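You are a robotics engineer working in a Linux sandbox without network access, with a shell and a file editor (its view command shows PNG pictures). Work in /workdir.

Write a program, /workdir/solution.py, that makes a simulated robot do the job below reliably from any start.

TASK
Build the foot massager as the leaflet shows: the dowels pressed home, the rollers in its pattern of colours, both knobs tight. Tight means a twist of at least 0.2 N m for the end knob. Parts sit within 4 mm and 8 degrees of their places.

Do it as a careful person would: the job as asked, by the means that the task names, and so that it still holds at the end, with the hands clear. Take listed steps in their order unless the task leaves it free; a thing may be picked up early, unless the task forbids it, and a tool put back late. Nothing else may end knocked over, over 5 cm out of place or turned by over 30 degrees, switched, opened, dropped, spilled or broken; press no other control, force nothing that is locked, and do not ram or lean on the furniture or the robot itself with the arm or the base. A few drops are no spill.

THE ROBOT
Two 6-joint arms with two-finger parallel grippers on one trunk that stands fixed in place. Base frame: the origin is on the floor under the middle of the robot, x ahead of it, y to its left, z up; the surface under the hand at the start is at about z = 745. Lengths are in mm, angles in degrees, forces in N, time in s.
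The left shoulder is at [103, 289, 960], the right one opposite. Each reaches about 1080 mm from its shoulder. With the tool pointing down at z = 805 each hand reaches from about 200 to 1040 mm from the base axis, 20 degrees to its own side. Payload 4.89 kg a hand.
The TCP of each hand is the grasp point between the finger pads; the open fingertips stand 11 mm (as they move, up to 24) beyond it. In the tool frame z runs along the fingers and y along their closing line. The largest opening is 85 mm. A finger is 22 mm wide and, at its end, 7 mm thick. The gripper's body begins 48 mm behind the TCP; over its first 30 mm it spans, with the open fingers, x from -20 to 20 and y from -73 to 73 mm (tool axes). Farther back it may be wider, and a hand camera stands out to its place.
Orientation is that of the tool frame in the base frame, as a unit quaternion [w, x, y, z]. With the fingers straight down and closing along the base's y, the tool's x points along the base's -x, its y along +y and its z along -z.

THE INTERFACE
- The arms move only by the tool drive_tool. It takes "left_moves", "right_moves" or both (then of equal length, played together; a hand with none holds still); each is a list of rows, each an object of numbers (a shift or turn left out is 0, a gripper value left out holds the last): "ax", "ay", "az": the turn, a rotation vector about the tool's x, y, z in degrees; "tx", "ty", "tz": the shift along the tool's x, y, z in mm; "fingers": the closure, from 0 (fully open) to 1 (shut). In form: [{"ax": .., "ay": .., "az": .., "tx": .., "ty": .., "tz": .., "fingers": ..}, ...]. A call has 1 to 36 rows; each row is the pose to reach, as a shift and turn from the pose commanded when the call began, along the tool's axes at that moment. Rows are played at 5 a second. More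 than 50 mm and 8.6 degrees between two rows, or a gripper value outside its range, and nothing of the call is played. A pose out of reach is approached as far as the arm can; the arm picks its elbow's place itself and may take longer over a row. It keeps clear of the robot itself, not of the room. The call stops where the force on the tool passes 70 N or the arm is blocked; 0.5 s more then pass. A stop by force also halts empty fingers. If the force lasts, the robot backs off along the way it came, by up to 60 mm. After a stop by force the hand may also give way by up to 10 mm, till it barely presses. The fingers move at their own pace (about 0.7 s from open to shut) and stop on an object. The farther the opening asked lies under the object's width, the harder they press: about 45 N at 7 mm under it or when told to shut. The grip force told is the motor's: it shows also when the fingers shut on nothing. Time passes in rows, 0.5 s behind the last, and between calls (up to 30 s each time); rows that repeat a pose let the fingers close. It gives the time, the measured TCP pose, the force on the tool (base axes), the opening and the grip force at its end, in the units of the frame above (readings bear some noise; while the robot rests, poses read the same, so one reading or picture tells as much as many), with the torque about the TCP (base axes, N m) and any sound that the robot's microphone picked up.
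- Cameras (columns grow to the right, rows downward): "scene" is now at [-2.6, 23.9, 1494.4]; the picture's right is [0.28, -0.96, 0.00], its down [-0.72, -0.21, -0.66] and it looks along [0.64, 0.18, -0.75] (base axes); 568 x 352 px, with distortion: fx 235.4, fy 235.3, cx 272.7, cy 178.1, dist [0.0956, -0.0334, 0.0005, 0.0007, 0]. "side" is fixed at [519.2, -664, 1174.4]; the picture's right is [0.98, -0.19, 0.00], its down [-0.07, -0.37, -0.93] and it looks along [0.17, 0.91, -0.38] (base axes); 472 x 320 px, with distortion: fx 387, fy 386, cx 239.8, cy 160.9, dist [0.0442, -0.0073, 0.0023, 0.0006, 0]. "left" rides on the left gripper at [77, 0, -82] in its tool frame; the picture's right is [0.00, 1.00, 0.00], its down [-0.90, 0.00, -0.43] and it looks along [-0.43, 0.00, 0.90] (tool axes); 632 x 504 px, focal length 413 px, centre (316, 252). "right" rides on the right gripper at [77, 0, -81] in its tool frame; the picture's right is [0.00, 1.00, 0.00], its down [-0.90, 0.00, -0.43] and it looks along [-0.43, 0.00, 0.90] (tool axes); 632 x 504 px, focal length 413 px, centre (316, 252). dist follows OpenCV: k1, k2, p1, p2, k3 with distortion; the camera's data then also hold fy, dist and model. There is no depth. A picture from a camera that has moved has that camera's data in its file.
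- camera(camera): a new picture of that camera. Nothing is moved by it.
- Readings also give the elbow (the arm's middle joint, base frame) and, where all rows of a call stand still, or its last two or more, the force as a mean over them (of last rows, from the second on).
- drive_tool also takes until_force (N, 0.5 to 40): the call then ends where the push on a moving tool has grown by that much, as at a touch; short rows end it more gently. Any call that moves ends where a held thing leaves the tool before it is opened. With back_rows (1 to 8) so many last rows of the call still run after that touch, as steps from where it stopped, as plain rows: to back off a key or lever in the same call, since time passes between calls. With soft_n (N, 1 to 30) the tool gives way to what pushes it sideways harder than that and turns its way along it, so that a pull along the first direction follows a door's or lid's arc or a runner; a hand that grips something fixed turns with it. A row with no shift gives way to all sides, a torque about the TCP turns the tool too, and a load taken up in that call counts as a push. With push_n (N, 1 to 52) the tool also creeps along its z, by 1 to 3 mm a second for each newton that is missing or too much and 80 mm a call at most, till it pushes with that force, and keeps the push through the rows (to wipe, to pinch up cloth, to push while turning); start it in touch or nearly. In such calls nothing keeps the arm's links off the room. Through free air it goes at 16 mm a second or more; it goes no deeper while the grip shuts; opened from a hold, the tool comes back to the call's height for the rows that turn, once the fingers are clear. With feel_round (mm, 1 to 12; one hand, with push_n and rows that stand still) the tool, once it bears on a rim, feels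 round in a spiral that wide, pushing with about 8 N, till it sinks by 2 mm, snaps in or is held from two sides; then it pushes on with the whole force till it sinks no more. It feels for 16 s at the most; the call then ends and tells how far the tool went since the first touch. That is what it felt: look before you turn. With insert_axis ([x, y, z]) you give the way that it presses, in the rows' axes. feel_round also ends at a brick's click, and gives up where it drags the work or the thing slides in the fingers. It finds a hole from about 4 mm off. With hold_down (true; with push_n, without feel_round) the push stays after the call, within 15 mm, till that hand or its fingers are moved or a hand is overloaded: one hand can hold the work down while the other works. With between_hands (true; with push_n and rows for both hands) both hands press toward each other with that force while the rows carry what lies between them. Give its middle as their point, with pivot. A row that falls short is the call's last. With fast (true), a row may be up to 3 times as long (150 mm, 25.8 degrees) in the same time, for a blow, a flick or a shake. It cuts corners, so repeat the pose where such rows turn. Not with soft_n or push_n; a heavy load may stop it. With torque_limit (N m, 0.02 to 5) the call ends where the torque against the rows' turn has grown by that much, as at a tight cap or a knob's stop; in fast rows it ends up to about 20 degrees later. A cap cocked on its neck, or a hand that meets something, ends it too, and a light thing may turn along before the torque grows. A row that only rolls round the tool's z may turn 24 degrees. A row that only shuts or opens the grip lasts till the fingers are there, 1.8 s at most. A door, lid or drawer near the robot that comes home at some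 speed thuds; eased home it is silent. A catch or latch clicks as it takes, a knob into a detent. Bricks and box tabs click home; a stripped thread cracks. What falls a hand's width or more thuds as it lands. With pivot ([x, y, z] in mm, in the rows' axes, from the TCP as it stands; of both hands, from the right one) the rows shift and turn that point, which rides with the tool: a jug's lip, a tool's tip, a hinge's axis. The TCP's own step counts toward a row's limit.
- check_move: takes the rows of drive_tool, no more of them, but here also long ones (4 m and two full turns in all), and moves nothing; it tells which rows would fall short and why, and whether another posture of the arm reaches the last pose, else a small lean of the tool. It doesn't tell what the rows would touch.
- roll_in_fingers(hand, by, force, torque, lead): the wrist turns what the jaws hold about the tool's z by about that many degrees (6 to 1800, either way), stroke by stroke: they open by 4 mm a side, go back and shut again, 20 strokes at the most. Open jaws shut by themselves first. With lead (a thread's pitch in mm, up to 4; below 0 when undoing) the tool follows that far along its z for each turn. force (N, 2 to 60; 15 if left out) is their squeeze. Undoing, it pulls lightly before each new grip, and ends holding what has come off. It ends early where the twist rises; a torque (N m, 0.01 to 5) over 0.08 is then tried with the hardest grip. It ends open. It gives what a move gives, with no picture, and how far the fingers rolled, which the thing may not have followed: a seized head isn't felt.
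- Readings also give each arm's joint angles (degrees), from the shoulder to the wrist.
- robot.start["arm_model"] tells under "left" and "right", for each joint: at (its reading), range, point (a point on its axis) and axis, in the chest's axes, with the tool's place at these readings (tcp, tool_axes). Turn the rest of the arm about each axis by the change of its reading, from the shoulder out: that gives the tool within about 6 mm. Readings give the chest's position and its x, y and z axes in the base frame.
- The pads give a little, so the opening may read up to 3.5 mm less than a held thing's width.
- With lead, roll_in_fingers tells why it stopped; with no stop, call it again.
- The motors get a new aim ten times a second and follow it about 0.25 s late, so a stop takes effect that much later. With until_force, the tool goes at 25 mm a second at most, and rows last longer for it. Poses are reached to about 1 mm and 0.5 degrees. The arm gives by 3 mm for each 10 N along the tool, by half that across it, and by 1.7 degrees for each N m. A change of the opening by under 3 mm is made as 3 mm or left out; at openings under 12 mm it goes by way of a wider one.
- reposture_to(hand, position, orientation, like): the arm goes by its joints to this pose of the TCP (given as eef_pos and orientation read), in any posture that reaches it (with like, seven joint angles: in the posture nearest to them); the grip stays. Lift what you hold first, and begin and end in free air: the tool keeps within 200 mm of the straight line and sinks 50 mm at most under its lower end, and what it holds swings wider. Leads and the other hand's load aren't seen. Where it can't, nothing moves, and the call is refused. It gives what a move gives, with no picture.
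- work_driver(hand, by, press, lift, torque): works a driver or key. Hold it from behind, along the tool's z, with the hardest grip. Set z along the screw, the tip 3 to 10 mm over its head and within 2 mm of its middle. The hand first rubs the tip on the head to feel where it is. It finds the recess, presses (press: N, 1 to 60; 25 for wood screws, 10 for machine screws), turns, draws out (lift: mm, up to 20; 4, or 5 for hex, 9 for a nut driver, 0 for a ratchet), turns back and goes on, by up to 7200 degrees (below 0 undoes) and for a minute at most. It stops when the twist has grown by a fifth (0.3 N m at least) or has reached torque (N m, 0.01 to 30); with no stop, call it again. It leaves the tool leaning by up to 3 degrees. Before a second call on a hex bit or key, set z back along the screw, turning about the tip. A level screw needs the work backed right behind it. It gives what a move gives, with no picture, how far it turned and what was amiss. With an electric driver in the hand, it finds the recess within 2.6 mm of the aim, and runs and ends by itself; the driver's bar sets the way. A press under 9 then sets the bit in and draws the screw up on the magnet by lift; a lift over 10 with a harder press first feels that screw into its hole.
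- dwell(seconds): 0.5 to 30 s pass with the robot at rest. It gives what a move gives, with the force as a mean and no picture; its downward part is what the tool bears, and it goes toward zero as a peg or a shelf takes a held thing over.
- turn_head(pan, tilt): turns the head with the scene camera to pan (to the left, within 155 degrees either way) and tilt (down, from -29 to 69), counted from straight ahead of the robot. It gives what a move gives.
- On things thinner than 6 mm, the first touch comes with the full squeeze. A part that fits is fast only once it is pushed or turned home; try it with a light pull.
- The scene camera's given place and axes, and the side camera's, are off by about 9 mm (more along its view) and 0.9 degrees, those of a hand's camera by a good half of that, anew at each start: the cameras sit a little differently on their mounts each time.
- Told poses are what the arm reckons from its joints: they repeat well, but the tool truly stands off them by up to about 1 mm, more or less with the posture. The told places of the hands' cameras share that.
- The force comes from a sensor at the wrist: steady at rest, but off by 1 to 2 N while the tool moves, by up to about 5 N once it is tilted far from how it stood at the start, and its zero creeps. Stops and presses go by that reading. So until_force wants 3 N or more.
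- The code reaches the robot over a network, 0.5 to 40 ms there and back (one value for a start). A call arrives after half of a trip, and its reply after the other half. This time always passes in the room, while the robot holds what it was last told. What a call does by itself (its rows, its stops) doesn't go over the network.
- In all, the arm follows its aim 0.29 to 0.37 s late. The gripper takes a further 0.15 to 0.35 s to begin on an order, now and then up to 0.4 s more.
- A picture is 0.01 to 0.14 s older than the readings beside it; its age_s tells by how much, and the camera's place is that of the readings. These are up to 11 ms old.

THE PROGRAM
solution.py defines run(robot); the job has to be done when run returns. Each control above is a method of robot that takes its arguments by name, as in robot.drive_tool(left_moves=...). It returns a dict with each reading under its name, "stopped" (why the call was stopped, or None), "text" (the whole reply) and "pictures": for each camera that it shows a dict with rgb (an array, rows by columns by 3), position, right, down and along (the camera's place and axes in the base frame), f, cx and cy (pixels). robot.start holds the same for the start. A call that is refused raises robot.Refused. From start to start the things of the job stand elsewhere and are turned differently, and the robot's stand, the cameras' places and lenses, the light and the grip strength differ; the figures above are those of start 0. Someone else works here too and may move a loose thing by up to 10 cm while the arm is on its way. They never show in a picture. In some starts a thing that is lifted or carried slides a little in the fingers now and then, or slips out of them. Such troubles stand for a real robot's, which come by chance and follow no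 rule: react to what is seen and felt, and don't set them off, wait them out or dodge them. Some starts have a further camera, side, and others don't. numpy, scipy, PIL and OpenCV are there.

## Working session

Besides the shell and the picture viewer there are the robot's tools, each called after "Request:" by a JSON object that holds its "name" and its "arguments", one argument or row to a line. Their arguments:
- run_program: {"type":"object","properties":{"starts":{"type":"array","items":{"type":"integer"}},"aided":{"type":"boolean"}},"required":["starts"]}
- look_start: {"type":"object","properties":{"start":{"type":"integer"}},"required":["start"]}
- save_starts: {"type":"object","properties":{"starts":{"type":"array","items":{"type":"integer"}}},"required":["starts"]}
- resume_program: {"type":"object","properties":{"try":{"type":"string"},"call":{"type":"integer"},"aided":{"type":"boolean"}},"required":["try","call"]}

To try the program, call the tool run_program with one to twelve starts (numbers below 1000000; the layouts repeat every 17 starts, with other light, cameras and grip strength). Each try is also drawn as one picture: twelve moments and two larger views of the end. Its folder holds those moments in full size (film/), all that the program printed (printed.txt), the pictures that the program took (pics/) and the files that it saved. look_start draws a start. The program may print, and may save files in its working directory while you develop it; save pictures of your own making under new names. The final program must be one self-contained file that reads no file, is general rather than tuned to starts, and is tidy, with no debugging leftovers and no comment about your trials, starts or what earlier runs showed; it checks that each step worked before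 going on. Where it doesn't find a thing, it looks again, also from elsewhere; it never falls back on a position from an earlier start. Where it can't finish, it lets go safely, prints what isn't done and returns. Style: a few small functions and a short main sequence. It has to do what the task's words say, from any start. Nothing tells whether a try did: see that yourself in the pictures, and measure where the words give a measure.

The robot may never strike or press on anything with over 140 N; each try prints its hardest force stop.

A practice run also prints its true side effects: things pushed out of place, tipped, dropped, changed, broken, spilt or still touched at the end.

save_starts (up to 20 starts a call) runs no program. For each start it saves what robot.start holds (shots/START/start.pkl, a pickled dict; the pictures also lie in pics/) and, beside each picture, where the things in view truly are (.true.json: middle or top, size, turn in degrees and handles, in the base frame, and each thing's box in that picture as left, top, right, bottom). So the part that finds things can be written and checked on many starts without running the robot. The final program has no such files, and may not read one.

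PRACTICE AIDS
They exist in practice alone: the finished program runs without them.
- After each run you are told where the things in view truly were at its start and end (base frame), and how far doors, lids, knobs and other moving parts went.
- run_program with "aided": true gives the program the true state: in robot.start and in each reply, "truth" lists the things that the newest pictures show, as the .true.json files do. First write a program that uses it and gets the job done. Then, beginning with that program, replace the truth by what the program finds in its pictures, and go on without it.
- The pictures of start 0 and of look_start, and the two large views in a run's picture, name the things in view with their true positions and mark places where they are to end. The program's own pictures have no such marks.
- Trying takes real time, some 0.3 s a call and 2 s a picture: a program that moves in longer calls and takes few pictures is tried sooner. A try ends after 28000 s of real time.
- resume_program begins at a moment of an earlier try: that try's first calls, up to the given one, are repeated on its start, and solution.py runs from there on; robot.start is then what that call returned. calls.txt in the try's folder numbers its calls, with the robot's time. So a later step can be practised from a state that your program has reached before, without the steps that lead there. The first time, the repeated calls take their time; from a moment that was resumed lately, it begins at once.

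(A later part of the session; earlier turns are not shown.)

```bash
cd /workdir && cat src/d_arm.py src/e_bench.py
```

```text
# ---------------------------------------------------------------- the arms

def tool_pose(place, yaw, tilt):
    """Fingers down, the camera behind them as seen along yaw; a tilt below 0 points them ahead."""
    return pose(place, UP * yaw) @ pose(turn=(0, 180 + tilt, 0))


def yaw_and_tilt(tool):
    yaw = azimuth(tool[:3, 1]) - 90
    return yaw, -math.degrees(math.asin(np.clip(tool[:3, 2] @ heading(yaw), -1, 1)))


def raised(matrix, by):
    return pose(UP * by) @ matrix


def fingertip(gap):
    """How far the fingertips stand beyond the TCP."""
    return np.interp(gap, (12, 40, 68, 85), (24, 22.5, 17, 11))


def grip_on(part, tilt):
    """The pose of an upright part in a tool that holds it with that tilt."""
    angle = math.radians(tilt)
    height = max(part.grip_height, 2.5 + part.pad * math.cos(angle) + 11 * abs(math.sin(angle)))
    return inverse(tool_pose(UP * height, 0, tilt) @ pose(UP * (part.pad - fingertip(part.width))))


def viewpoint(point, yaw, tilt, height):
    """The tool pose at a height from which the camera sees a point well clear of the fingers."""
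    tool = tool_pose(UP * height, yaw, tilt)
    camera, ray = carry(tool, (77, 0, -82)), tool[:3, :3] @ (-.233, 0, .972)
    return pose(point - camera - ray * (point[2] - camera[2]) / ray[2]) @ tool


def hand_spheres(gap):
    """The gripper, its camera and the wrist as spheres in the tool frame: x, y, z, radius."""
    tip, half = fingertip(gap), gap / 2
    finger = [(half + 4.5, tip - 5, 5), (half + 7, tip - 16, 7), (half + 7, tip - 28, 7),
              (half + 13, tip - 38, 10), (half + 21, tip - 49, 12)]
    return np.array([(x * (12 - radius / 2), side * y, z, radius) for y, z, radius in finger
                     for x in (-.65, .65) for side in (1, -1)]
                    + [(0, y, -68, 21) for y in (-42, -21, 0, 21, 42)] + [(0, y, -88, 21) for y in (-50, 50)]
                    + [(-40, y, z, 18) for y in (-15, 15) for z in (-98, -112)] + [(55, 0, -110, 18), (81, 0, -100, 26)]
                    + [(0, 0, -108, 32), (0, 0, -135, 40), (0, 0, -180, 45), (0, 0, -242, 62)])


class Arm:
    def __init__(self, robot, side):
        self.robot, self.side, self.sign = robot, side, 1 if side == 'left' else -1
        self.base = np.add(robot.start['arm_model'][side]['point'][0], robot.start['chest position'])
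        self.held = self.grip = self.first_grip = self.tilt = None
        self.heard = ''
        self.read(robot.start)
        self.mount, self.mount_error = inverse(self.tool) @ told_pose(robot.start['pictures'][side]), 8

    def read(self, reply):
        self.tool = pose(reply[self.side + '_eef_pos'])
        self.tool[:3, :3] = Rotation.from_quat(np.roll(reply[self.side + '_orientation'], -1)).as_matrix()
        self.gap = reply[self.side + '_finger_gap']
        self.force, self.moment = np.array(reply[self.side + '_force']), np.array(reply[self.side + '_moment'])
        self.stopped = reply.get('stopped') or next((key for key in reply if 'leant on' in key), None)
        self.heard += str(reply.get('heard') or '')

    def posture(self, tools):
        """For tool poses: three points along the wrist's housing, how far the arm stretches, and the wrist's roll."""
        along, wrist = tools[..., :3, 2], tools[..., :3, 3] - 242 * tools[..., :3, 2] - self.base
        swing = np.arctan2(wrist[..., 1], wrist[..., 0]) + self.sign * np.arcsin(
            134 / np.maximum(np.hypot(wrist[..., 0], wrist[..., 1]), 134))
        across = np.stack([-np.sin(swing), np.cos(swing), 0 * swing], -1)
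        link = np.cross(along, across)
        link /= np.linalg.norm(link, axis=-1, keepdims=True)
        housing = np.stack([wrist - 100 * link + self.sign * aside * across for aside in (134, 67, 0)], -2)
        roll = np.degrees(np.arctan2((link * tools[..., :3, 1]).sum(-1), -(link * tools[..., :3, 0]).sum(-1)))
        return self.base + housing, np.linalg.norm(housing[..., 0, :], axis=-1), roll

    def within_reach(self, tool):
        """A pose, drawn toward the shoulder if the arm is too short for it."""
        while self.posture(tool)[1] > REACH + 2:
            tool = pose(-heading(azimuth(place_of(tool) - self.base))) @ tool
        return tool

    def path(self, goal, step):
        """Poses on the straight way to a goal, turning the way that the wrist allows."""
        start, end = place_of(self.tool), place_of(goal)
        (yaw, tilt), (end_yaw, end_tilt) = yaw_and_tilt(self.tool), yaw_and_tilt(goal)
        housing, _, roll = self.posture(np.array([self.tool, goal]))
        turn = roll[0] - roll[1] + wrap(azimuth(housing[1, 0] - self.base) - azimuth(housing[0, 0] - self.base))
        turn += wrap(end_yaw - yaw - turn)
        rows = math.ceil(max(np.linalg.norm(end - start) / step, math.hypot(turn, end_tilt - tilt) / 7.5, 1))
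        poses = [tool_pose(start + (end - start) * t, yaw + turn * t, tilt + (end_tilt - tilt) * t)
                 for t in np.arange(1, rows) / rows]
        return [*map(self.within_reach, poses), goal]

    def drive(self, rows, **options):
        self.read(self.robot.drive_tool(**{self.side + '_moves': rows}, **options))

    def move(self, goal, gap=None, step=40, **options):
        """Goes straight to a pose. With until_force, it tells whether it touched something on the way."""
        for _ in range(4):
            poses = self.path(goal, step)
            rows = [dict(zip(('tx', 'ty', 'tz', 'ax', 'ay', 'az'), change_of(shift).tolist()))
                    for shift in inverse(self.tool) @ poses[:35]]
            if gap is not None:
                rows[0]['fingers'] = 1 - gap / 85
            self.drive(rows + rows[-1:], **options)
            self.check_hold()
            arrived = len(poses) == len(rows) and np.linalg.norm(place_of(self.tool) - place_of(goal)) < 4
            if 'until_force' in options and len(poses) == len(rows):
                return bool(self.stopped) or not arrived
            if arrived:
                return False
            if self.stopped:
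                break
        raise Setback(f'the {self.side} arm did not get where it should: {self.stopped}')

    def rise(self, height):
        if self.tool[2, 3] < height - 3:
            self.move(self.within_reach(raised(self.tool, height - self.tool[2, 3])))

    def safe_height(self):
        """The TCP height at which the hand and its load pass over everything on the table."""
        return TABLE + (335 if self.held and self.held.kind == 'dowel' else 240)

    def travel(self, goal, gap=None):
        """Goes up, across and down to a pose."""
        self.rise(self.safe_height())
        self.move(self.within_reach(raised(goal, max(0, self.safe_height() - goal[2, 3]))), gap)
        if goal[2, 3] < self.safe_height():
            self.move(self.within_reach(goal))

    def open(self, gap, lift=0):
        self.held = None
        self.drive([{'fingers': 1 - gap / 85}, {'tz': -lift}])

    def shut(self):
        self.drive([{'fingers': 1.}] * 2)

    def check_hold(self):
        if self.held and self.gap < self.held.width - 6:
            kind, self.held = self.held.kind, None
            raise Setback(f'a {kind} part slipped out of the fingers')

    def load(self):
        """The pose of the held part."""
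        return self.tool @ self.grip

    def spheres(self):
        """The hand and what it holds, as spheres in the tool frame."""
        if not self.held:
            return hand_spheres(85)
        load = [[*point, self.held.width / 2] for point in carry(self.grip, self.held.spine())]
        return np.vstack([hand_spheres(self.gap), load])

    def bring(self, goal, **options):
        """Moves the held part to a pose."""
        return self.move(goal @ inverse(self.grip), **options)

    def line_up(self, goal):
        """Brings the held part to a pose, then corrects what the arm missed."""
        for _ in range(4):
            self.bring(goal)
            if abs(carry(self.load() - goal, self.held.spine()))[:, :2].max() < .4:
                break

    def look(self):
        data = self.robot.camera(camera=self.side)['pictures'][self.side]
        tip, half, margin = fingertip(self.gap), self.gap / 2, self.mount_error
        fingers = [box((-11 - margin, 11 + margin), (side * (half - margin), side * (half + width + margin)),
                       (tip - back + margin, tip - 60))
                   for side in (1, -1) for width, back in ((8, 0), (14, 6), (34, 33), (45, 55))]
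        picture = Picture(data, self.mount, self.tool).without(carry(self.tool, body) for body in fingers)
        if self.held:
            self.measure_grip(picture)
            return picture.without([carry(self.load(), self.held.body(2))])
        return picture

    def measure_grip(self, picture):
        """Finds how the held part sits in the fingers. Of a dowel, a picture tells only how it has swung."""
        middle = pose(UP * self.held.grip_height)
        views = [(picture, [(body - place_of(middle), cue) for body, cue in self.held.in_hand])]
        slides, spread = ([0], (0, 1, 0, .3, 3, 0)) if self.held.kind == 'dowel' else ([0, 7, 14, 21], (3, 1, 3, .3, 3, .3))
        guesses = [(0, (8, 4, 3))] + [(slid, (20, 10, 5, 3)) for slid in slides]
        found, share = max((locate(views, raised(self.load() @ middle, -slid), spread, reaches) for slid, reaches in guesses),
                           key=lambda fit: fit[1])
        say('  grip', self.held.kind, round(share, 2), show(inverse(self.tool @ self.first_grip @ middle) @ found))  # DEV
        if share > .5:
            self.grip = inverse(self.tool) @ found @ inverse(middle)
# ---------------------------------------------------------------- the workplace

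Choice = namedtuple('Choice', 'cost tool')
TILTS = (0, -7, 7, -14, 14, -21, 21, -28, 28, -35, 35)


class Bench:
    """The table, the loose parts on it, and the massager as far as it is built."""

    def __init__(self, robot):
        self.robot = robot
        self.arms = [Arm(robot, 'left'), Arm(robot, 'right')]
        self.working = self.frame = self.strangers = None
        self.parts, self.fitted, self.surveys, self.holds_tried = [], [], 0, []
        scene = Picture(data := robot.start['pictures']['scene'], told_pose(data))
        self.table = find_table([scene], np.arange(-80, 80, 2)) @ pose((0, -25, 0))
        self.middle = kit_middle(scene, self.table)

    # What is where.

    def on_frame(self, part):
        """A fitted part, whose pose is kept relative to the frame, where it now is."""
        return Part(part.kind, self.frame.pose @ part.pose)

    def posts(self, ignoring=None):
        things = [part for part in self.parts if part is not ignoring] + [self.on_frame(part) for part in self.fitted]
        posts = [post for part in things + [self.frame] for post in part.posts()]
        rods = [[*carry(self.frame.pose, (x, 0, 0))[:2], 6, TABLE + ROD_TOP] for x in RODS]
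        return np.vstack([posts, rods, self.strangers])

    def seen_from_above(self, picture, frame, fitted, height):
        """A picture without what the pegs and the fitted parts hide of the frame at some height."""
        bodies = [cylinder(8, 0, ROD_TOP, x) for x in RODS] + [carry(part.pose, part.body(2)) for part in fitted]
        return picture.without(carry(frame, body.clip((-np.inf, -np.inf, height))) for body in bodies if body[:, 2].max() > height + 5)

    def fit_frame(self, pictures, guess, fitted, reaches=(12, 6, 3, 2)):
        """The frame's pose by its base and by what is uppermost on each peg, and the share of these that is seen."""
        outlines, uppermost = {BASE_TOP: list(KINDS['frame'].outlines), ROD_TOP: []}, {}
        for x in DOWELS + RODS:
            stack = [part for part in fitted if part.kind == 'rail' or part.place[0] == x]
            covers = [part for part in stack if part.kind not in ('dowel', 'knob')][-1:]
            covered = max([BASE_TOP] + [part.place[2] + part.height for part in covers])
            uppermost.update(dict.fromkeys(covers, covered))
            pegs = [(6, covered, SHOULDER), (TIP, max(covered, SHOULDER), ROD_TOP)] if x in RODS else [(6, covered, DOWEL_TOP)] * bool(stack)
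            outlines[ROD_TOP] += [(peg(radius, bottom - 1, top, radius / 4, x), ANY) for radius, bottom, top in pegs if top - bottom > 20]
            if x in DOWELS and stack and covered < DOWEL_TOP:
                outlines[ROD_TOP].append((circle(4, DOWEL_TOP, x), BRIGHT))
        for part, height in uppermost.items():
            outlines.setdefault(height, []).extend((carry(part.pose, body), cue) for body, cue in part.on_frame)
        views = [(self.seen_from_above(picture, guess, fitted, height), outlines[height])
                 for picture in pictures for height in outlines if outlines[height]]
        return locate(views, pose([*guess[:2, 3], TABLE], UP * yaw_of(guess)), (5, 5, .7, 0, 0, 3), reaches)

    def measure_frame(self, pictures, added=()):
        """Sets the frame's pose right, if it is seen about where it was."""
        fitted = self.fitted + list(added)
        found, share = self.fit_frame(pictures, self.frame.pose, fitted)
        if share < .6:
            roughly, _ = self.fit_frame(pictures, self.frame.pose, fitted, (36, 24, 12, 6))
            found, share = max((found, share), self.fit_frame(pictures, roughly, fitted), key=lambda fit: fit[1])
        say('  frame', round(share, 2), show(inverse(self.frame.pose) @ found)[[0, 1, 2, 5]], 'truth', true_frame(found))  # DEV
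        if share > .46:
            self.frame.pose = found
        return share > .46

    def costs(self, arm, tools, spheres, posts=np.zeros((0, 4)), reach=REACH):
        """How awkward each tool pose is when come at from above; infinite out of reach or in collision."""
        tools = np.array(tools)
        housing, stretch, roll = arm.posture(tools)
        centres = np.concatenate([spheres[:, :3] @ tools[:, :3, :3].swapaxes(1, 2) + tools[:, None, :3, 3], housing], 1)
        radii = np.r_[spheres[:, 3], 70, 60, 68]
        wall = -carry(inverse(self.table), centres)[..., 1] - radii
        distance = np.linalg.norm(posts[:, :2] - tools[:, :2, 3].mean(0), axis=1)
        posts = posts[distance < np.where(posts[:, 3] > TABLE + 100, 380, 220)]
        aside = np.linalg.norm(centres[:, :, None, :2] - posts[:, :2], axis=-1) - posts[:, 2]
        apart = np.hypot(np.maximum(aside, 0), np.maximum(centres[..., 2:] - posts[:, 3], 0)) - radii[:, None]
        room = np.minimum(wall.min(1), apart.min((1, 2), initial=99))
        possible = (room > 1) & (stretch < reach) & (stretch > 260) & (abs(roll) < 165)
        cost = 2 * np.maximum(12 - room, 0) + .3 * np.maximum(stretch - 770, 0) + .02 * abs(roll)
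        return np.where(possible, cost, np.inf)

    def best_pose(self, arm, part, tilt, where, view_height, posts):
        """The best way to hold a part at a pose with that tilt, turned as its shape allows."""
        yaws = yaw_of(where) + np.arange(0, 360, 180 if part.length > part.width else 15)
        tools = np.array([pose(place_of(where), UP * yaw) for yaw in yaws]) @ inverse(grip_on(part, tilt))
        above = [raised(tool, view_height - tool[2, 3]) for tool in tools]
        spheres = hand_spheres(part.width + 14)
        cost = self.costs(arm, tools, spheres, posts) + self.costs(arm, above, spheres, reach=REACH + 35 * (part.kind == 'rail'))
        return Choice(cost.min() + abs(tilt) / 2, tools[cost.argmin()])

    # Looking.

    def use(self, arm):
        """Gets the other arm out of the way."""
        for idle in self.arms:
            if idle is not arm and self.working in (idle, None):
                self.park(idle)
        self.working = arm
        return arm

    def park(self, arm):
        """Takes a hand up beside the head, where the other arm passes under it."""
        yaws = yaw_of(self.table) + arm.sign * np.arange(10, -61, -10)
        tools = [tool_pose(arm.base + 240 * heading(yaw) + 460 * UP, yaw, 0) for yaw in yaws]
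        arm.travel(tools[np.argmin(self.costs(arm, tools, arm.spheres()) + np.arange(len(tools)))])

    def view(self, arm, point, yaw, height=TABLE + 335):
        """A picture of a point from high above, as near to looking along yaw as the arm can."""
        ways = list(product(range(-60, 61, 15), range(0, -36, -7), (0, 60, 120)))
        tools = [viewpoint(point - short * heading(yaw + turn), yaw + turn, tilt, height) for turn, tilt, short in ways]
        cost = self.costs(arm, tools, arm.spheres()) + abs(np.array(ways)) @ (.4, 1, .5)
        if np.isfinite(cost.min()):
            self.use(arm).travel(tools[cost.argmin()], None if arm.held else 85)
            return arm.look()

    def sweep(self):
        """Each arm's pictures of its half of the kit; they are taken from elsewhere each time."""
        turn, shift = ((0, 0), (25, 40), (-25, -40), (45, -20), (-45, 20))[self.surveys % 5]
        self.surveys += 1
        views = {}
        for arm in self.arms:
            spots = [(depth, min(self.middle + arm.sign * along + shift, -130), 0)
                     for depth, alongs in ((110, (390, 190, -10)), (330, (-10, 190, 390))) for along in alongs]
            taken = [self.view(arm, spot, yaw_of(self.table) + turn) for spot in carry(self.table, spots)]
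            views[arm] = [picture for picture in taken if picture]
        return views

    def survey(self):
        """Finds the frame and all loose parts anew; the first time also the cameras' mounts and the table's edges."""
        views = self.sweep()
        pictures = sum(views.values(), [])
        if self.strangers is None:
            for arm in self.arms:
                arm.mount, arm.mount_error = calibrate(views[arm], arm.mount, self.table, self.middle), 1.5
            self.table = find_table(pictures, yaw_of(self.table) + np.arange(-2, 2.1, .5))
        self.find_planks(Survey(pictures, self.table, self.middle))
        chart = Survey([self.seen_from_above(picture, self.frame.pose, self.fitted, BASE_TOP) for picture in pictures],
                       self.table, self.middle)
        self.parts += chart.loose_parts([self.frame] + self.parts)
        self.strangers = chart.strangers([self.frame] + self.parts)
        self.map = chart  # DEV

    def find_planks(self, chart):
        """The frame is the plank that has its rods; another one is the rail."""
        planks, fits = list(islice(chart.candidates('frame', [], .6), 3)), []
        for plank in planks:
            plank.confirmed(chart.showing(plank))
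            if heading(yaw_of(plank.pose)) @ self.table[:3, 1] < 0:
                plank.pose = plank.pose @ pose(turn=UP * 180)
            fits.append((*self.fit_frame(chart.showing(plank), plank.pose, self.fitted), plank))
        say('  planks', [(place_of(f[0]), round(f[1], 2)) for f in fits])  # DEV
        found, share, frame = max(fits, key=lambda fit: fit[1], default=(None, 0, None))
        rails = [Part('rail', plank.pose) for plank in planks if plank is not frame]
        rails = [rail for rail in rails if rail.confirmed(chart.showing(rail))]
        if share < .5 or not (rails or self.fitted):
            raise Setback('the frame and the rail were not both found')
        self.frame, self.parts = Part('frame', found), rails[:1]
```

```bash
cd /workdir && cat src/f_job.py
```

```text
# ---------------------------------------------------------------- the job

STEPS = ([Part('dowel', pose((x, 0, DOWEL_TOP - 143))) for x in DOWELS]
         + [Part(kind, pose((x, 0, BASE_TOP + 30 * n))) for n, layer in enumerate(STUDDED_LAYERS) for kind, x in zip(layer, DOWELS)]
         + [Part(kind, pose((x, 0, BASE_TOP + 40 * n))) for n, layer in enumerate(RIBBED_LAYERS) for kind, x in zip(layer, RODS)]
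         + [Part('rail', pose(UP * SHOULDER))] + [Part('knob', pose((x, 0, SHOULDER + 16))) for x in RODS])

# The heights of a part's underside where it first meets the frame, and where it is surely on its way.
ENTRY = {'dowel': (BASE_TOP, BASE_TOP - 3.5), 'red': (DOWEL_TOP, DOWEL_TOP - 10), 'brown': (DOWEL_TOP, DOWEL_TOP - 10),
         'ribbed': (ROD_TOP, SHOULDER - 10), 'rail': (ROD_TOP, SHOULDER + 4), 'knob': (ROD_TOP, ROD_TOP + 4)}
# How a part is lowered: mm a row, and the forces at which to stop, one after the other.
FEEL = {'dowel': (1.5, [14]), 'red': (5, [9]), 'brown': (5, [9]), 'ribbed': (4, [10]), 'rail': (1.5, [4, 12]), 'knob': (2, [5])}
NUDGES = [pose()] + [pose(2 * heading(angle)) for angle in (0, 180, 60, 240, 120, 300)]
TWISTS = [pose(turn=UP * angle) for angle in (1, -1)]


def best_take(bench, arm, part, tilt):
    return bench.best_pose(arm, part, tilt, part.pose, TABLE + 240, bench.posts(ignoring=part))


def best_put(bench, arm, step, tilt):
    """The best way to hold a part on the frame, as far down its peg as the hand has room."""
    if step.kind == 'knob' and tilt or step.kind == 'rail' and tilt < -14:
        return Choice(np.inf, None)
    goal, posts = bench.on_frame(step), bench.posts()
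    heights = np.arange(0, max(ENTRY[step.kind][1] - step.place[2] - 8, 1), 10)
    ways = [(bench.best_pose(arm, goal, tilt, raised(goal.pose, height), TABLE + 240, posts), height) for height in heights]
    return min((Choice(way.cost + height / 3, way.tool) for way, height in ways), key=cost_of)


def cost_of(choice):
    return choice[0]


def pick(bench, arm, part, tool):
    """Takes a loose part, after a close look at it."""
    say(' pick', part.kind, part.place, arm.side, np.round(yaw_and_tilt(tool)))  # DEV
    bench.use(arm).travel(raised(tool, 90), part.width + 16)
    before, picture = part.place, arm.look()
    ok = part.confirmed([picture], (16, 8, 4, 2))  # DEV
    say('  seen', round(part.share, 2), part.place - before, part.colour([picture]))  # DEV
    if not ok:
        raise Setback(f'a {part.kind} part was no longer in its place')
    yaw, tilt = yaw_and_tilt(tool)
    if part.length > part.width:
        yaw += wrap(2 * (yaw_of(part.pose) - yaw)) / 2
    upright = pose(part.place, UP * yaw)
    if arm.move(upright @ inverse(grip_on(part, tilt)), until_force=6):
        raise Setback(f'the fingers met something on the way to a {part.kind} part')
    arm.shut()
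    say('  gap', arm.gap, show(inverse(grip_on(part, tilt)) @ inverse(arm.tool) @ upright))  # DEV
    if abs(arm.gap - part.width) > 3:
        raise Setback(f'the fingers missed a {part.kind} part')
    bench.parts.remove(part)
    arm.held, arm.grip = part, inverse(arm.tool) @ upright
    arm.grip[1, 3] = grip_on(part, tilt)[1, 3]
    part.pose, arm.first_grip, arm.tilt = upright, arm.grip, round(tilt)
    arm.move(raised(arm.tool, 30), step=15)
    arm.rise(arm.safe_height())


def put_down(bench, arm, tool):
    """Stands the held part on the table."""
    part = arm.held
    arm.travel(raised(tool, 40))
    arm.move(raised(tool, -6), step=10, until_force=4)
    part.pose = pose([*place_of(arm.load())[:2], part.place[2]], UP * yaw_of(arm.load()))
    arm.open(part.width + 14)
    bench.parts.append(part)
    arm.rise(arm.safe_height())


def free_spots(bench, part):
    spots = grid(bench.table, np.arange(70, 380, 50), np.arange(bench.middle - 400, min(bench.middle + 400, -120), 50))
    spots, posts = spots.reshape(-1, 3), bench.posts(ignoring=part)
    room = (np.linalg.norm(spots[:, None, :2] - posts[:, :2], axis=2) - posts[:, 2]).min(1)
    return [Part(part.kind, pose(spot, UP * yaw_of(part.pose))) for spot in spots[room > part.length / 2 + 25]]


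def fetch(bench, step):
    """Gets a part for a step into a hand that can fit it, if need be by way of a free spot on the table."""
    for arm in bench.arms:
        if arm.held:
            return arm
    parts = [part for part in bench.parts if part.kind == step.kind]
    if not parts:
        raise Setback(f'no {step.kind} part was found')
    holds = list(product(bench.arms, TILTS))
    puts = {hold: best_put(bench, hold[0], step, hold[1]).cost + 5 * (hold[0] is not bench.working)
            + 8 * bench.holds_tried.count(hold) for hold in holds}
    takes = {(part, hold): best_take(bench, hold[0], part, hold[1]) for part in parts for hold in holds}
    away = {part: np.linalg.norm(part.place - bench.frame.place) / 25 for part in parts}
    part, hold = min(takes, key=lambda way: takes[way].cost + puts[way[1]] + away[way[0]])
    say(' cost', np.round([takes[part, hold].cost, puts[hold]]))  # DEV
    if np.isfinite(takes[part, hold].cost + puts[hold]):
        bench.holds_tried.append(hold)
        pick(bench, hold[0], part, takes[part, hold].tool)
        return hold[0]
    (part, (arm, tilt)), (fitter, fitter_tilt) = min(takes, key=lambda way: takes[way].cost), min(puts, key=puts.get)
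    spots = [(best_take(bench, arm, spot, tilt).cost + best_take(bench, fitter, spot, fitter_tilt).cost
              + np.linalg.norm(spot.place - part.place) / 50, spot) for spot in free_spots(bench, part)]
    cost, spot = min(spots, key=cost_of, default=(np.inf, None))
    say(' relay', cost, takes[part, (arm, tilt)].cost, puts[fitter, fitter_tilt])  # DEV
    if part.kind == 'dowel' or np.isinf(cost + takes[part, (arm, tilt)].cost + puts[fitter, fitter_tilt]):
        raise Setback(f'no {step.kind} part could be reached')
    pick(bench, arm, part, takes[part, (arm, tilt)].tool)
    put_down(bench, arm, best_take(bench, arm, spot, tilt).tool)
    pick(bench, fitter, part, best_take(bench, fitter, part, fitter_tilt).tool)
    return fitter


def aim(bench, arm, step, tool):
    """Looks at the frame and the held part together; returns the pose at which to let the part go."""
    yaw, tilt = yaw_and_tilt(tool)
    goal = inverse(bench.frame.pose) @ tool @ grip_on(step, tilt)
    spots = [(50, 75), (-50, 75), (-50, -75), (50, -75)] if step.kind == 'rail' else [step.place[:2]]
    views = []
    for spot in carry(bench.frame.pose, [(x, y, ENTRY[step.kind][0]) for x, y in spots]):
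        tools = [viewpoint(spot + ahead * heading(yaw), yaw, tilt, height)
                 for height in (TABLE + 240, arm.safe_height()) for ahead in (0, 20, -20)]
        costs = bench.costs(arm, tools, arm.spheres(), bench.posts())
        views.append(Choice(costs.min(), tools[costs.argmin()]))
    pictures = []
    for view in [view for view in views if np.isfinite(view.cost)] or views[:1]:
        arm.travel(view.tool)
        pictures.append(arm.look())
    if not bench.measure_frame(pictures):
        raise Setback('the frame was no longer in its place')
    return bench.frame.pose @ goal


def gauge(bench, arm, hole):
    """Touches the frame beside a hole with the held dowel. That tells better than a picture how far it has slid."""
    arm.grip = arm.first_grip
    spots = [pose(aside * bench.frame.pose[:3, 1]) @ hole for aside in (15, -15)]
    spot = spots[bench.costs(arm, spots @ inverse(arm.grip), hand_spheres(arm.gap), bench.posts()).argmin()]
    arm.travel(raised(spot, 30) @ inverse(arm.grip))
    if not arm.bring(raised(spot, -8), step=2, until_force=FEEL['dowel'][1][0]):
        raise Setback('the dowel did not meet the frame')
    slid = arm.load()[2, 3] - spot[2, 3]
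    say('  gauge', round(slid, 1), arm.force)  # DEV
    arm.grip = inverse(arm.tool) @ raised(arm.load(), -slid)
    arm.bring(raised(spot, 10))
    arm.look()


def feel_in(arm, goal, entry, entered):
    """Lowers the held part from its entry height toward a pose. Where it does not enter, it is lifted clear again."""
    hover, (speed, forces) = raised(goal, entry + 4 - goal[2, 3]), FEEL[arm.held.kind]
    arm.line_up(hover)
    weight = arm.force[2]
    for force in forces:
        touched = arm.bring(raised(goal, -3), step=speed, until_force=force)
        say('  try', touched, show(inverse(goal) @ arm.load()), 'z', round(arm.load()[2, 3] - TABLE, 1), arm.force)  # DEV
        if not touched or arm.load()[2, 3] > entry - 3:
            break
    if arm.load()[2, 3] < entered:
        return True
    arm.look()
    arm.bring(hover)
    jammed = arm.force[2] < weight - 5
    if jammed:
        say('  JAMMED', arm.force)  # DEV
        arm.bring(goal, step=speed, until_force=20)
    return jammed


def set_on(bench, arm, step):
    """Lowers the held part into its hole or onto its pegs, feeling for the way in."""
    put = best_put(bench, bench.use(arm), step, arm.tilt)
    if np.isinf(put.cost):
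        put_down(bench, arm, best_take(bench, arm, arm.held, arm.tilt).tool)
        raise Setback('the frame was out of reach')
    goal = aim(bench, arm, step, put.tool)
    entry, entered = (bench.frame.place[2] + height for height in ENTRY[step.kind])
    say(' put', np.round(yaw_and_tilt(put.tool)), 'at', place_of(goal))  # DEV
    if step.kind == 'dowel':
        gauge(bench, arm, raised(goal, entry - goal[2, 3]))
    else:
        arm.travel(raised(goal, entry + 15 - goal[2, 3]) @ inverse(arm.grip))
    if not any(feel_in(arm, goal @ nudge, entry, entered) for nudge in NUDGES + TWISTS * (step.kind == 'rail')):
        raise Setback(f'a {step.kind} part would not go on')
    if step.kind == 'knob':
        start_thread(arm)
    arm.open(step.width + 14)
    arm.rise(arm.safe_height())


def upright_hold(bench, step):
    """The arm that best reaches a fitted part from straight above, and its tool pose there."""
    ways = [(best_put(bench, arm, step, 0), arm) for arm in bench.arms]
    way, arm = min(ways, key=lambda way: way[0].cost + 5 * (way[1] is not bench.working))
    if np.isinf(way.cost):
        raise Setback(f'the {step.kind} was out of reach')
    return bench.use(arm), way.tool


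def height_on_frame(bench, step):
    """Looks how far the part of a step stands above its place on the frame; None if it is not there."""
    top = bench.on_frame(step).place + UP * step.height
    views = (bench.view(arm, top, yaw_and_tilt(arm.tool)[0], TABLE + 240)
             for arm in sorted(bench.arms, key=lambda arm: arm is not bench.working))
    picture = next(filter(None, views), None)
    if not picture or not bench.measure_frame([picture], [step]) and not bench.measure_frame([picture]):
        raise Setback('the frame was not seen in its place')
    picture = bench.seen_from_above(picture, bench.frame.pose, bench.fitted, step.place[2] + step.height)
    spread = {'dowel': (1, 1, 2, 1, 1, 0), 'knob': (1, 1, 4, 0, 0, 0)}.get(step.kind, (1, 1, 1, 0, 0, 0))
    expected = bench.on_frame(step).pose
    found, share = locate([(picture, step.on_frame)], expected, spread, (12, 6, 2) if step.kind == 'knob' else (4, 2))
    say('  on', round(share, 2), show(inverse(expected) @ found))  # DEV
    return found[2, 3] - expected[2, 3] if share > .52 else None


def press_home(bench, step):
    """Presses a dowel down with the shut fingertips."""
    arm, tool = upright_hold(bench, step)
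    top = carry(bench.frame.pose, [*step.place[:2], DOWEL_TOP + fingertip(0)])
    tool = pose(top - place_of(tool)) @ tool
    arm.travel(raised(tool, 20), 0)
    arm.move(raised(tool, -5), step=3, until_force=5)
    say('  touch', place_of(arm.tool) - top, arm.force)  # DEV
    arm.drive([{}] * 8, push_n=50)
    proud = arm.tool[2, 3] - top[2]
    say('  press', place_of(arm.tool) - top, arm.force, arm.heard)  # DEV
    arm.rise(arm.safe_height())
    if proud > 2.3 and not any('snap' in hand.heard for hand in bench.arms):
        raise Setback('a dowel did not go home')


def turn(arm, by, rate, **options):
    rows = math.ceil(abs(by) / rate)
    arm.drive([{'az': by * (n + 1) / rows} for n in range(rows)], **options)
    say('  turn', round(by), place_of(arm.tool), round(float(arm.posture(arm.tool)[2])), arm.force, arm.moment, arm.gap, bool(arm.stopped))  # DEV
    return bool(arm.stopped)


def start_thread(arm):
    turn(arm, 160 - arm.posture(arm.tool)[2], 15, push_n=4, torque_limit=.12)


def regrip(arm, tool, roll):
    """Opens, rolls the wrist back to an angle and grips the knob again, no lower than a tool pose."""
    place = [*tool[:2, 3], max(arm.tool[2, 3], tool[2, 3])]
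    arm.open(40, lift=5)
    turn(arm, roll - arm.posture(arm.tool)[2], 24)
    arm.move(tool_pose(place, yaw_and_tilt(arm.tool)[0], 0))
    arm.shut()
    if abs(arm.gap - KINDS['knob'].width) > 3:
        raise Setback('the fingers missed a knob')


def tighten(bench, step):
    """Screws a knob down stroke by stroke. Pressing on it keeps the frame from turning along."""
    arm, tool = upright_hold(bench, step)
    arm.travel(raised(tool, 30), 40)
    arm.move(raised(tool, 6), until_force=5)
    tight = False
    for _ in range(12):
        regrip(arm, tool, -160)
        if turn(arm, 320, 9, push_n=10, torque_limit=.15):
            regrip(arm, tool, 0)
            arm.drive([{}] * 6, push_n=14)
            if tight := turn(arm, 25, 1.2, push_n=14, torque_limit=.33):
                break
    arm.open(42, lift=5)
    arm.rise(arm.safe_height())
    height = height_on_frame(bench, step)
    if not tight or height is None or height > 5:
        raise Setback('a knob did not come down tight')


def clear_hands(bench):
    for arm in bench.arms:
        if not arm.held and arm.gap < 75:
            arm.open(min(arm.gap + 12, 85))
        arm.rise(arm.safe_height())


def do_step(bench, step):
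    """Fits a part and makes it fast. After a setback it takes stock of the table and tries again."""
    bench.holds_tried.clear()
    for arm in bench.arms:
        arm.heard = ''
    for attempt in range(6):
        try:
            if attempt:
                clear_hands(bench)
            if attempt or not bench.frame:
                bench.survey()
                say('  survey', dict(__import__('collections').Counter(p.kind for p in bench.parts)))  # DEV
            if not attempt or any(arm.held for arm in bench.arms) or height_on_frame(bench, step) is None:
                set_on(bench, fetch(bench, step), step)
                if height_on_frame(bench, step) is None:
                    raise Setback(f'a {step.kind} part did not stay in its place')
            if step.kind == 'dowel':
                press_home(bench, step)
            if step.kind == 'knob':
                tighten(bench, step)
            bench.fitted.append(step)
            return True
        except (Setback, bench.robot.Refused) as setback:
            say('SETBACK', len(bench.robot.calls), setback)  # DEV
            print('Setback:', setback)
            if attempt == 2: break  # DEV
    return False


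def leave(bench):
    """Puts back what is still held and takes the hands away."""
    for arm in bench.arms:
        with suppress(Setback):
            if arm.held:
                put_down(bench, arm, arm.held.pose @ inverse(arm.grip))
            clear_hands(bench)
            bench.park(arm)


def run(robot):
    bench = Bench(robot)
    for step in STEPS:
        say('STEP', step.kind, step.place, 'call', len(robot.calls), 't', robot.t)  # DEV
        if not do_step(bench, step):
            print('Not done:', ', '.join(step.kind for step in STEPS[len(bench.fitted):]))
            break
    leave(bench)
```

Request:
{"name": "run_program", "arguments": {
  "starts": [6,8,13,14,15],
  "aided": true
}}

```text
start 6: the program ran to its end; ended at 1010 s after 542 calls; force stops 0; side effects: none; picture: runs/020_start6/film.png
truly, at the start (base frame, mm): massager frame middle [797.0, 170.0, 827.0], turned -79.0 degrees; ribbed roller middle [666.0, 396.0, 765.0], turned 161.0 degrees; ribbed roller middle [891.0, 96.0, 765.0], turned -89.0 degrees; ribbed roller middle [609.0, -89.0, 765.0], turned -21.0 degrees; brown studded roller middle [857.0, 486.0, 760.0], turned -128.0 degrees; red studded roller middle [707.0, 294.0, 760.0], turned 111.0 degrees; brown studded roller middle [727.0, -157.0, 760.0], turned -173.0 degrees; red studded roller middle [753.0, -6.0, 760.0], turned -161.0 degrees; red studded roller middle [729.0, 497.0, 760.0], turned 140.0 degrees; brown studded roller middle [928.0, -152.0, 760.0], turned -180.0 degrees; red studded roller middle [818.0, -110.0, 760.0], turned 34.0 degrees; brown studded roller middle [657.0, 99.0, 760.0], turned -158.0 degrees; ribbed roller middle [929.0, 378.0, 765.0], turned -95.0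 degrees; ribbed roller middle [821.0, -32.0, 765.0], turned -159.0 degrees; ribbed roller middle [648.0, -189.0, 765.0], turned 42.0 degrees; side rail middle [963.0, 181.0, 753.0], turned 90.0 degrees
truly, at the end (base frame, mm): massager frame middle [799.0, 173.0, 827.0], turned -80.0 degrees; ribbed roller middle [813.0, 93.0, 861.0], turned 103.0 degrees; ribbed roller middle [786.0, 253.0, 861.0], turned -164.0 degrees; ribbed roller middle [786.0, 253.0, 781.0], turned -29.0 degrees; brown studded roller middle [795.0, 199.0, 836.0], turned 128.0 degrees; red studded roller middle [805.0, 147.0, 776.0], turned 71.0 degrees; brown studded roller middle [805.0, 147.0, 806.0], turned -169.0 degrees; red studded roller middle [794.0, 200.0, 806.0], turned -172.0 degrees; red studded roller middle [805.0, 147.0, 836.0], turned 0.0 degrees; brown studded roller middle [805.0, 146.0, 866.0], turned -122.0 degrees; red studded roller middle [795.0, 199.0, 866.0], turned 33.0 degrees; brown studded roller middle [795.0, 200.0, 776.0], turned -167.0 degrees; ribbed roller middle [814.0, 93.0, 781.0], turned -143.0 degrees; ribbed roller middle [813.0, 93.0, 821.0], turned 179.0 degrees; ribbed roller middle [786.0, 253.0, 821.0], turned 28.0 degrees; side rail middle [800.0, 173.0, 891.0], turned 100.0 degrees
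Setback: no ribbed part was found

start 8: the program ran to its end; ended at 1091 s after 562 calls; force stops 0; side effects: none; picture: runs/020_start8/film.png
truly, at the start (base frame, mm): massager frame middle [730.0, 115.0, 827.0], turned -90.0 degrees; ribbed roller middle [653.0, 351.0, 765.0], turned 33.0 degrees; ribbed roller middle [658.0, 103.0, 765.0], turned 97.0 degrees; ribbed roller middle [726.0, -158.0, 765.0], turned 13.0 degrees; brown studded roller middle [569.0, 121.0, 760.0], turned 28.0 degrees; red studded roller middle [723.0, 363.0, 760.0], turned 152.0 degrees; brown studded roller middle [809.0, -258.0, 760.0], turned 99.0 degrees; red studded roller middle [649.0, -208.0, 760.0], turned -14.0 degrees; red studded roller middle [880.0, 60.0, 760.0], turned -84.0 degrees; brown studded roller middle [778.0, -72.0, 760.0], turned -59.0 degrees; red studded roller middle [656.0, 18.0, 760.0], turned -111.0 degrees; brown studded roller middle [616.0, 219.0, 760.0], turned -110.0 degrees; ribbed roller middle [687.0, 277.0, 765.0], turned 40.0 degrees; ribbed roller middle [624.0, -63.0, 765.0], turned 48.0 degrees; ribbed roller middle [583.0, 47.0, 765.0], turned 103.0 degrees; side rail middle [853.0, 277.0, 753.0], turned -106.0 degrees
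truly, at the end (base frame, mm): massager frame middle [730.0, 116.0, 827.0], turned -90.0 degrees; ribbed roller middle [729.0, 35.0, 821.0], turned -22.0 degrees; ribbed roller middle [731.0, 198.0, 861.0], turned 51.0 degrees; ribbed roller middle [730.0, 35.0, 861.0], turned 57.0 degrees; brown studded roller middle [731.0, 143.0, 776.0], turned 6.0 degrees; red studded roller middle [731.0, 143.0, 806.0], turned 109.0 degrees; brown studded roller middle [729.0, 89.0, 866.0], turned 113.0 degrees; red studded roller middle [730.0, 89.0, 836.0], turned 43.0 degrees; red studded roller middle [730.0, 143.0, 866.0], turned -114.0 degrees; brown studded roller middle [730.0, 144.0, 836.0], turned -88.0 degrees; red studded roller middle [730.0, 89.0, 776.0], turned -118.0 degrees; brown studded roller middle [730.0, 89.0, 806.0], turned -113.0 degrees; ribbed roller middle [729.0, 35.0, 781.0], turned -16.0 degrees; ribbed roller middle [731.0, 197.0, 821.0], turned 5.0 degrees; ribbed roller middle [731.0, 198.0, 781.0], turned 82.0 degrees; side rail middle [730.0, 116.0, 891.0], turned 89.0 degrees
Setback: a rail part slipped out of the fingers

start 13: the program ran to its end; ended at 1113 s after 590 calls; force stops 0; side effects: none; picture: runs/020_start13/film.png
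truly, at the start (base frame, mm): massager frame middle [713.0, 173.0, 827.0], turned -89.0 degrees; ribbed roller middle [795.0, 165.0, 765.0], turned -146.0 degrees; ribbed roller middle [808.0, 546.0, 765.0], turned 25.0 degrees; ribbed roller middle [571.0, -127.0, 765.0], turned 27.0 degrees; brown studded roller middle [751.0, 450.0, 760.0], turned 3.0 degrees; red studded roller middle [582.0, 233.0, 760.0], turned -76.0 degrees; brown studded roller middle [677.0, -9.0, 760.0], turned -75.0 degrees; red studded roller middle [599.0, -53.0, 760.0], turned -62.0 degrees; red studded roller middle [738.0, 9.0, 760.0], turned -5.0 degrees; brown studded roller middle [638.0, 51.0, 760.0], turned -89.0 degrees; red studded roller middle [921.0, 196.0, 760.0], turned 158.0 degrees; brown studded roller middle [611.0, 314.0, 760.0], turned 101.0 degrees; ribbed roller middle [696.0, 357.0, 765.0], turned -142.0 degrees; ribbed roller middle [735.0, -82.0, 765.0], turned -157.0 degrees; ribbed roller middle [565.0, 25.0, 765.0], turned 15.0 degrees; side rail middle [877.0, 386.0, 753.0], turned 76.0 degrees
truly, at the end (base frame, mm): massager frame middle [713.0, 177.0, 827.0], turned -90.0 degrees; ribbed roller middle [713.0, 258.0, 821.0], turned -82.0 degrees; ribbed roller middle [713.0, 96.0, 861.0], turned -110.0 degrees; ribbed roller middle [713.0, 258.0, 861.0], turned -4.0 degrees; brown studded roller middle [712.0, 151.0, 866.0], turned -74.0 degrees; red studded roller middle [713.0, 150.0, 776.0], turned -111.0 degrees; brown studded roller middle [713.0, 203.0, 836.0], turned -91.0 degrees; red studded roller middle [712.0, 151.0, 836.0], turned -93.0 degrees; red studded roller middle [713.0, 204.0, 806.0], turned -24.0 degrees; brown studded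 roller middle [713.0, 204.0, 776.0], turned -114.0 degrees; red studded roller middle [713.0, 204.0, 866.0], turned 126.0 degrees; brown studded roller middle [712.0, 150.0, 806.0], turned 67.0 degrees; ribbed roller middle [713.0, 258.0, 781.0], turned 173.0 degrees; ribbed roller middle [712.0, 97.0, 821.0], turned -117.0 degrees; ribbed roller middle [712.0, 96.0, 781.0], turned -14.0 degrees; side rail middle [712.0, 177.0, 891.0], turned -90.0 degrees
Setback: a ribbed part slipped out of the fingers
Setback: the fingers missed a ribbed part

start 14: the program ran to its end; ended at 1029 s after 544 calls; force stops 0; side effects: none; picture: runs/020_start14/film.png
truly, at the start (base frame, mm): massager frame middle [683.0, 104.0, 827.0], turned -94.0 degrees; ribbed roller middle [576.0, 18.0, 765.0], turned -176.0 degrees; ribbed roller middle [884.0, 258.0, 765.0], turned 7.0 degrees; ribbed roller middle [728.0, -199.0, 765.0], turned -98.0 degrees; brown studded roller middle [580.0, 391.0, 760.0], turned 166.0 degrees; red studded roller middle [597.0, 291.0, 760.0], turned 90.0 degrees; brown studded roller middle [535.0, -153.0, 760.0], turned 70.0 degrees; red studded roller middle [718.0, -137.0, 760.0], turned 95.0 degrees; red studded roller middle [733.0, 378.0, 760.0], turned 165.0 degrees; brown studded roller middle [604.0, -105.0, 760.0], turned -82.0 degrees; red studded roller middle [632.0, -190.0, 760.0], turned -176.0 degrees; brown studded roller middle [679.0, 444.0, 760.0], turned -125.0 degrees; ribbed roller middle [501.0, 135.0, 765.0], turned -114.0 degrees; ribbed roller middle [683.0, -74.0, 765.0], turned -9.0 degrees; ribbed roller middle [572.0, 97.0, 765.0], turned -49.0 degrees; side rail middle [799.0, 111.0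, 753.0], turned 86.0 degrees
truly, at the end (base frame, mm): massager frame middle [682.0, 104.0, 827.0], turned -94.0 degrees; ribbed roller middle [676.0, 23.0, 781.0], turned 156.0 degrees; ribbed roller middle [688.0, 184.0, 861.0], turned -56.0 degrees; ribbed roller middle [676.0, 23.0, 861.0], turned -43.0 degrees; brown studded roller middle [684.0, 131.0, 836.0], turned 102.0 degrees; red studded roller middle [680.0, 77.0, 776.0], turned 38.0 degrees; brown studded roller middle [680.0, 77.0, 806.0], turned 63.0 degrees; red studded roller middle [684.0, 130.0, 806.0], turned 116.0 degrees; red studded roller middle [680.0, 77.0, 836.0], turned 85.0 degrees; brown studded roller middle [683.0, 130.0, 776.0], turned -65.0 degrees; red studded roller middle [684.0, 131.0, 866.0], turned 179.0 degrees; brown studded roller middle [680.0, 77.0, 866.0], turned 97.0 degrees; ribbed roller middle [677.0, 23.0, 821.0], turned -172.0 degrees; ribbed roller middle [688.0, 184.0, 821.0], turned -36.0 degrees; ribbed roller middle [688.0, 184.0, 781.0], turned -102.0 degrees; side rail middle [682.0, 104.0, 891.0], turned 86.0 degrees
Setback: the fingers missed a red part

start 15: the program ran to its end; ended at 1112 s after 568 calls; force stops 0; side effects: none; picture: runs/020_start15/film.png
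truly, at the start (base frame, mm): massager frame middle [746.0, 152.0, 827.0], turned 107.0 degrees; ribbed roller middle [617.0, 63.0, 765.0], turned 157.0 degrees; ribbed roller middle [643.0, 200.0, 765.0], turned -95.0 degrees; ribbed roller middle [578.0, -111.0, 765.0], turned -120.0 degrees; brown studded roller middle [624.0, 306.0, 760.0], turned -178.0 degrees; red studded roller middle [581.0, 389.0, 760.0], turned 139.0 degrees; brown studded roller middle [669.0, -10.0, 760.0], turned -50.0 degrees; red studded roller middle [740.0, -64.0, 760.0], turned 156.0 degrees; red studded roller middle [563.0, 222.0, 760.0], turned -172.0 degrees; brown studded roller middle [802.0, -198.0, 760.0], turned -87.0 degrees; red studded roller middle [857.0, 31.0, 760.0], turned 2.0 degrees; brown studded roller middle [729.0, 401.0, 760.0], turned -116.0 degrees; ribbed roller middle [735.0, 478.0, 765.0], turned 128.0 degrees; ribbed roller middle [558.0, -3.0, 765.0], turned 111.0 degrees; ribbed roller middle [893.0, -227.0, 765.0], turned 34.0 degrees; side rail middle [922.0, 164.0, 753.0], turned -90.0 degrees
truly, at the end (base frame, mm): massager frame middle [748.0, 149.0, 827.0], turned 106.0 degrees; ribbed roller middle [770.0, 71.0, 781.0], turned 117.0 degrees; ribbed roller middle [726.0, 226.0, 781.0], turned -118.0 degrees; ribbed roller middle [770.0, 71.0, 821.0], turned -147.0 degrees; brown studded roller middle [756.0, 123.0, 806.0], turned 152.0 degrees; red studded roller middle [756.0, 123.0, 836.0], turned 83.0 degrees; brown studded roller middle [741.0, 174.0, 776.0], turned -41.0 degrees; red studded roller middle [741.0, 175.0, 806.0], turned 161.0 degrees; red studded roller middle [756.0, 122.0, 776.0], turned 166.0 degrees; brown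 studded roller middle [756.0, 123.0, 866.0], turned -58.0 degrees; red studded roller middle [740.0, 174.0, 866.0], turned -27.0 degrees; brown studded roller middle [740.0, 174.0, 836.0], turned -104.0 degrees; ribbed roller middle [725.0, 226.0, 861.0], turned 25.0 degrees; ribbed roller middle [726.0, 226.0, 821.0], turned 87.0 degrees; ribbed roller middle [770.0, 71.0, 861.0], turned 115.0 degrees; side rail middle [748.0, 148.0, 891.0], turned -74.0 degrees
Setback: a brown part slipped out of the fingers
```

```bash
cd /workdir && for s in 6 8 13 14 15; do echo "== $s"; grep -E "SETBACK|   !|JAMMED|relay|survey" runs/020_start$s/log.txt | cut -c1-200; grep -c try runs/020_start$s/log.txt; done; ls runs/020_start6
```

```text
== 6
  survey {'rail': 1, 'stand': 1, 'dowel': 2, 'ribbed': 5, 'red': 4, 'brown': 4, 'knob': 2}
   ! 57 96 drive_tool snap 
   ! 87 143 drive_tool snap 
SETBACK 332 no ribbed part was found
  survey {'rail': 1, 'stand': 1, 'ribbed': 1, 'knob': 2}
   ! 461 833 drive_tool None stopped in row 12 (left hand): the torque grew by the amount asked; the commanded pose is now the measured one
   ! 467 843 drive_tool None stopped in row 5 (left hand): the torque grew by the amount asked; the commanded pose is now the measured one
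   ! 530 990 drive_tool None stopped in row 12 (left hand): the torque grew by the amount asked; the commanded pose is now the measured one
   ! 536 1000 drive_tool None stopped in row 6 (left hand): the torque grew by the amount asked; the commanded pose is now the measured one
20
== 8
  survey {'rail': 1, 'stand': 1, 'dowel': 2, 'brown': 4, 'ribbed': 6, 'red': 4, 'knob': 2}
   ! 58 97 drive_tool snap 
   ! 90 155 drive_tool snap 
   ! 370 677 drive_tool None stopped in row 3 (left hand): the held thing left the tool; the commanded pose is now the measured one
SETBACK 370 a rail part slipped out of the fingers
  survey {'rail': 1, 'stand': 1, 'knob': 2}
   ! 483 911 drive_tool None stopped in row 11 (left hand): the torque grew by the amount asked; the commanded pose is now the measured one
   ! 489 921 drive_tool None stopped in row 5 (left hand): the torque grew by the amount asked; the commanded pose is now the measured one
   ! 549 1069 drive_tool None stopped in row 11 (left hand): the torque grew by the amount asked; the commanded pose is now the measured one
   ! 555 1079 drive_tool None stopped in row 5 (left hand): the torque grew by the amount asked; the commanded pose is now the measured one
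20
== 13
  survey {'rail': 1, 'stand': 1, 'dowel': 2, 'ribbed': 6, 'red': 4, 'brown': 4, 'knob': 2}
   ! 56 94 drive_tool snap 
   ! 87 156 drive_tool snap 
   ! 273 473 drive_tool None stopped in row 4 (left hand): the held thing left the tool; the commanded pose is now the measured one
SETBACK 273 a ribbed part slipped out of the fingers
  survey {'rail': 1, 'stand': 1, 'ribbed': 4, 'knob': 2}
SETBACK 325 the fingers missed a ribbed part
  survey {'rail': 1, 'stand': 1, 'ribbed': 3, 'knob': 2}
   ! 496 905 drive_tool None stopped in row 11 (left hand): the torque grew by the amount asked; the commanded pose is now the measured one
   ! 502 916 drive_tool None stopped in row 10 (left hand): the torque grew by the amount asked; the commanded pose is now the measured one
 relay 11.30587082266013 8.36336450908395 11.962358278844103
   ! 577 1091 drive_tool None stopped in row 11 (left hand): the torque grew by the amount asked; the commanded pose is now the measured one
   ! 583 1101 drive_tool None stopped in row 6 (left hand): the torque grew by the amount asked; the commanded pose is now the measured one
20
== 14
  survey {'rail': 1, 'stand': 1, 'dowel': 2, 'ribbed': 6, 'brown': 4, 'red': 4, 'knob': 2}
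   ! 56 89 drive_tool snap 
   ! 88 140 drive_tool snap 
SETBACK 112 the fingers missed a red part
  survey {'rail': 1, 'stand': 1, 'ribbed': 6, 'brown': 3, 'red': 4, 'knob': 2}
   ! 463 846 drive_tool None stopped in row 11 (left hand): the torque grew by the amount asked; the commanded pose is now the measured one
   ! 469 856 drive_tool None stopped in row 5 (left hand): the torque grew by the amount asked; the commanded pose is now the measured one
   ! 532 1008 drive_tool None stopped in row 11 (left hand): the torque grew by the amount asked; the commanded pose is now the measured one
   ! 538 1019 drive_tool None stopped in row 7 (left hand): the torque grew by the amount asked; the commanded pose is now the measured one
20
== 15
  survey {'rail': 1, 'stand': 1, 'dowel': 2, 'ribbed': 6, 'red': 4, 'brown': 4, 'knob': 2}
   ! 55 93 drive_tool snap 
   ! 86 157 drive_tool snap 
   ! 220 394 drive_tool thud stopped in row 5 (right hand): the held thing left the tool; the commanded pose is now the measured one
SETBACK 220 a brown part slipped out of the fingers
  survey {'rail': 1, 'stand': 1, 'ribbed': 6, 'brown': 1, 'knob': 2}
 relay 6.2085877044153825 4.5986015366920645 12.198090260283006
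   ! 475 908 drive_tool None stopped in row 11 (left hand): the torque grew by the amount asked; the commanded pose is now the measured one
   ! 481 917 drive_tool None stopped in row 4 (left hand): the torque grew by the amount asked; the commanded pose is now the measured one
 relay 9.13014569130119 7.130802531528292 12.033979198438388
   ! 554 1088 drive_tool None stopped in row 11 (left hand): the torque grew by the amount asked; the commanded pose is now the measured one
   ! 560 1099 drive_tool None stopped in row 7 (left hand): the torque grew by the amount asked; the commanded pose is now the measured one
20
calls.pkl
calls.txt
film
film.png
log.txt
pics
printed.txt
solution.py
```

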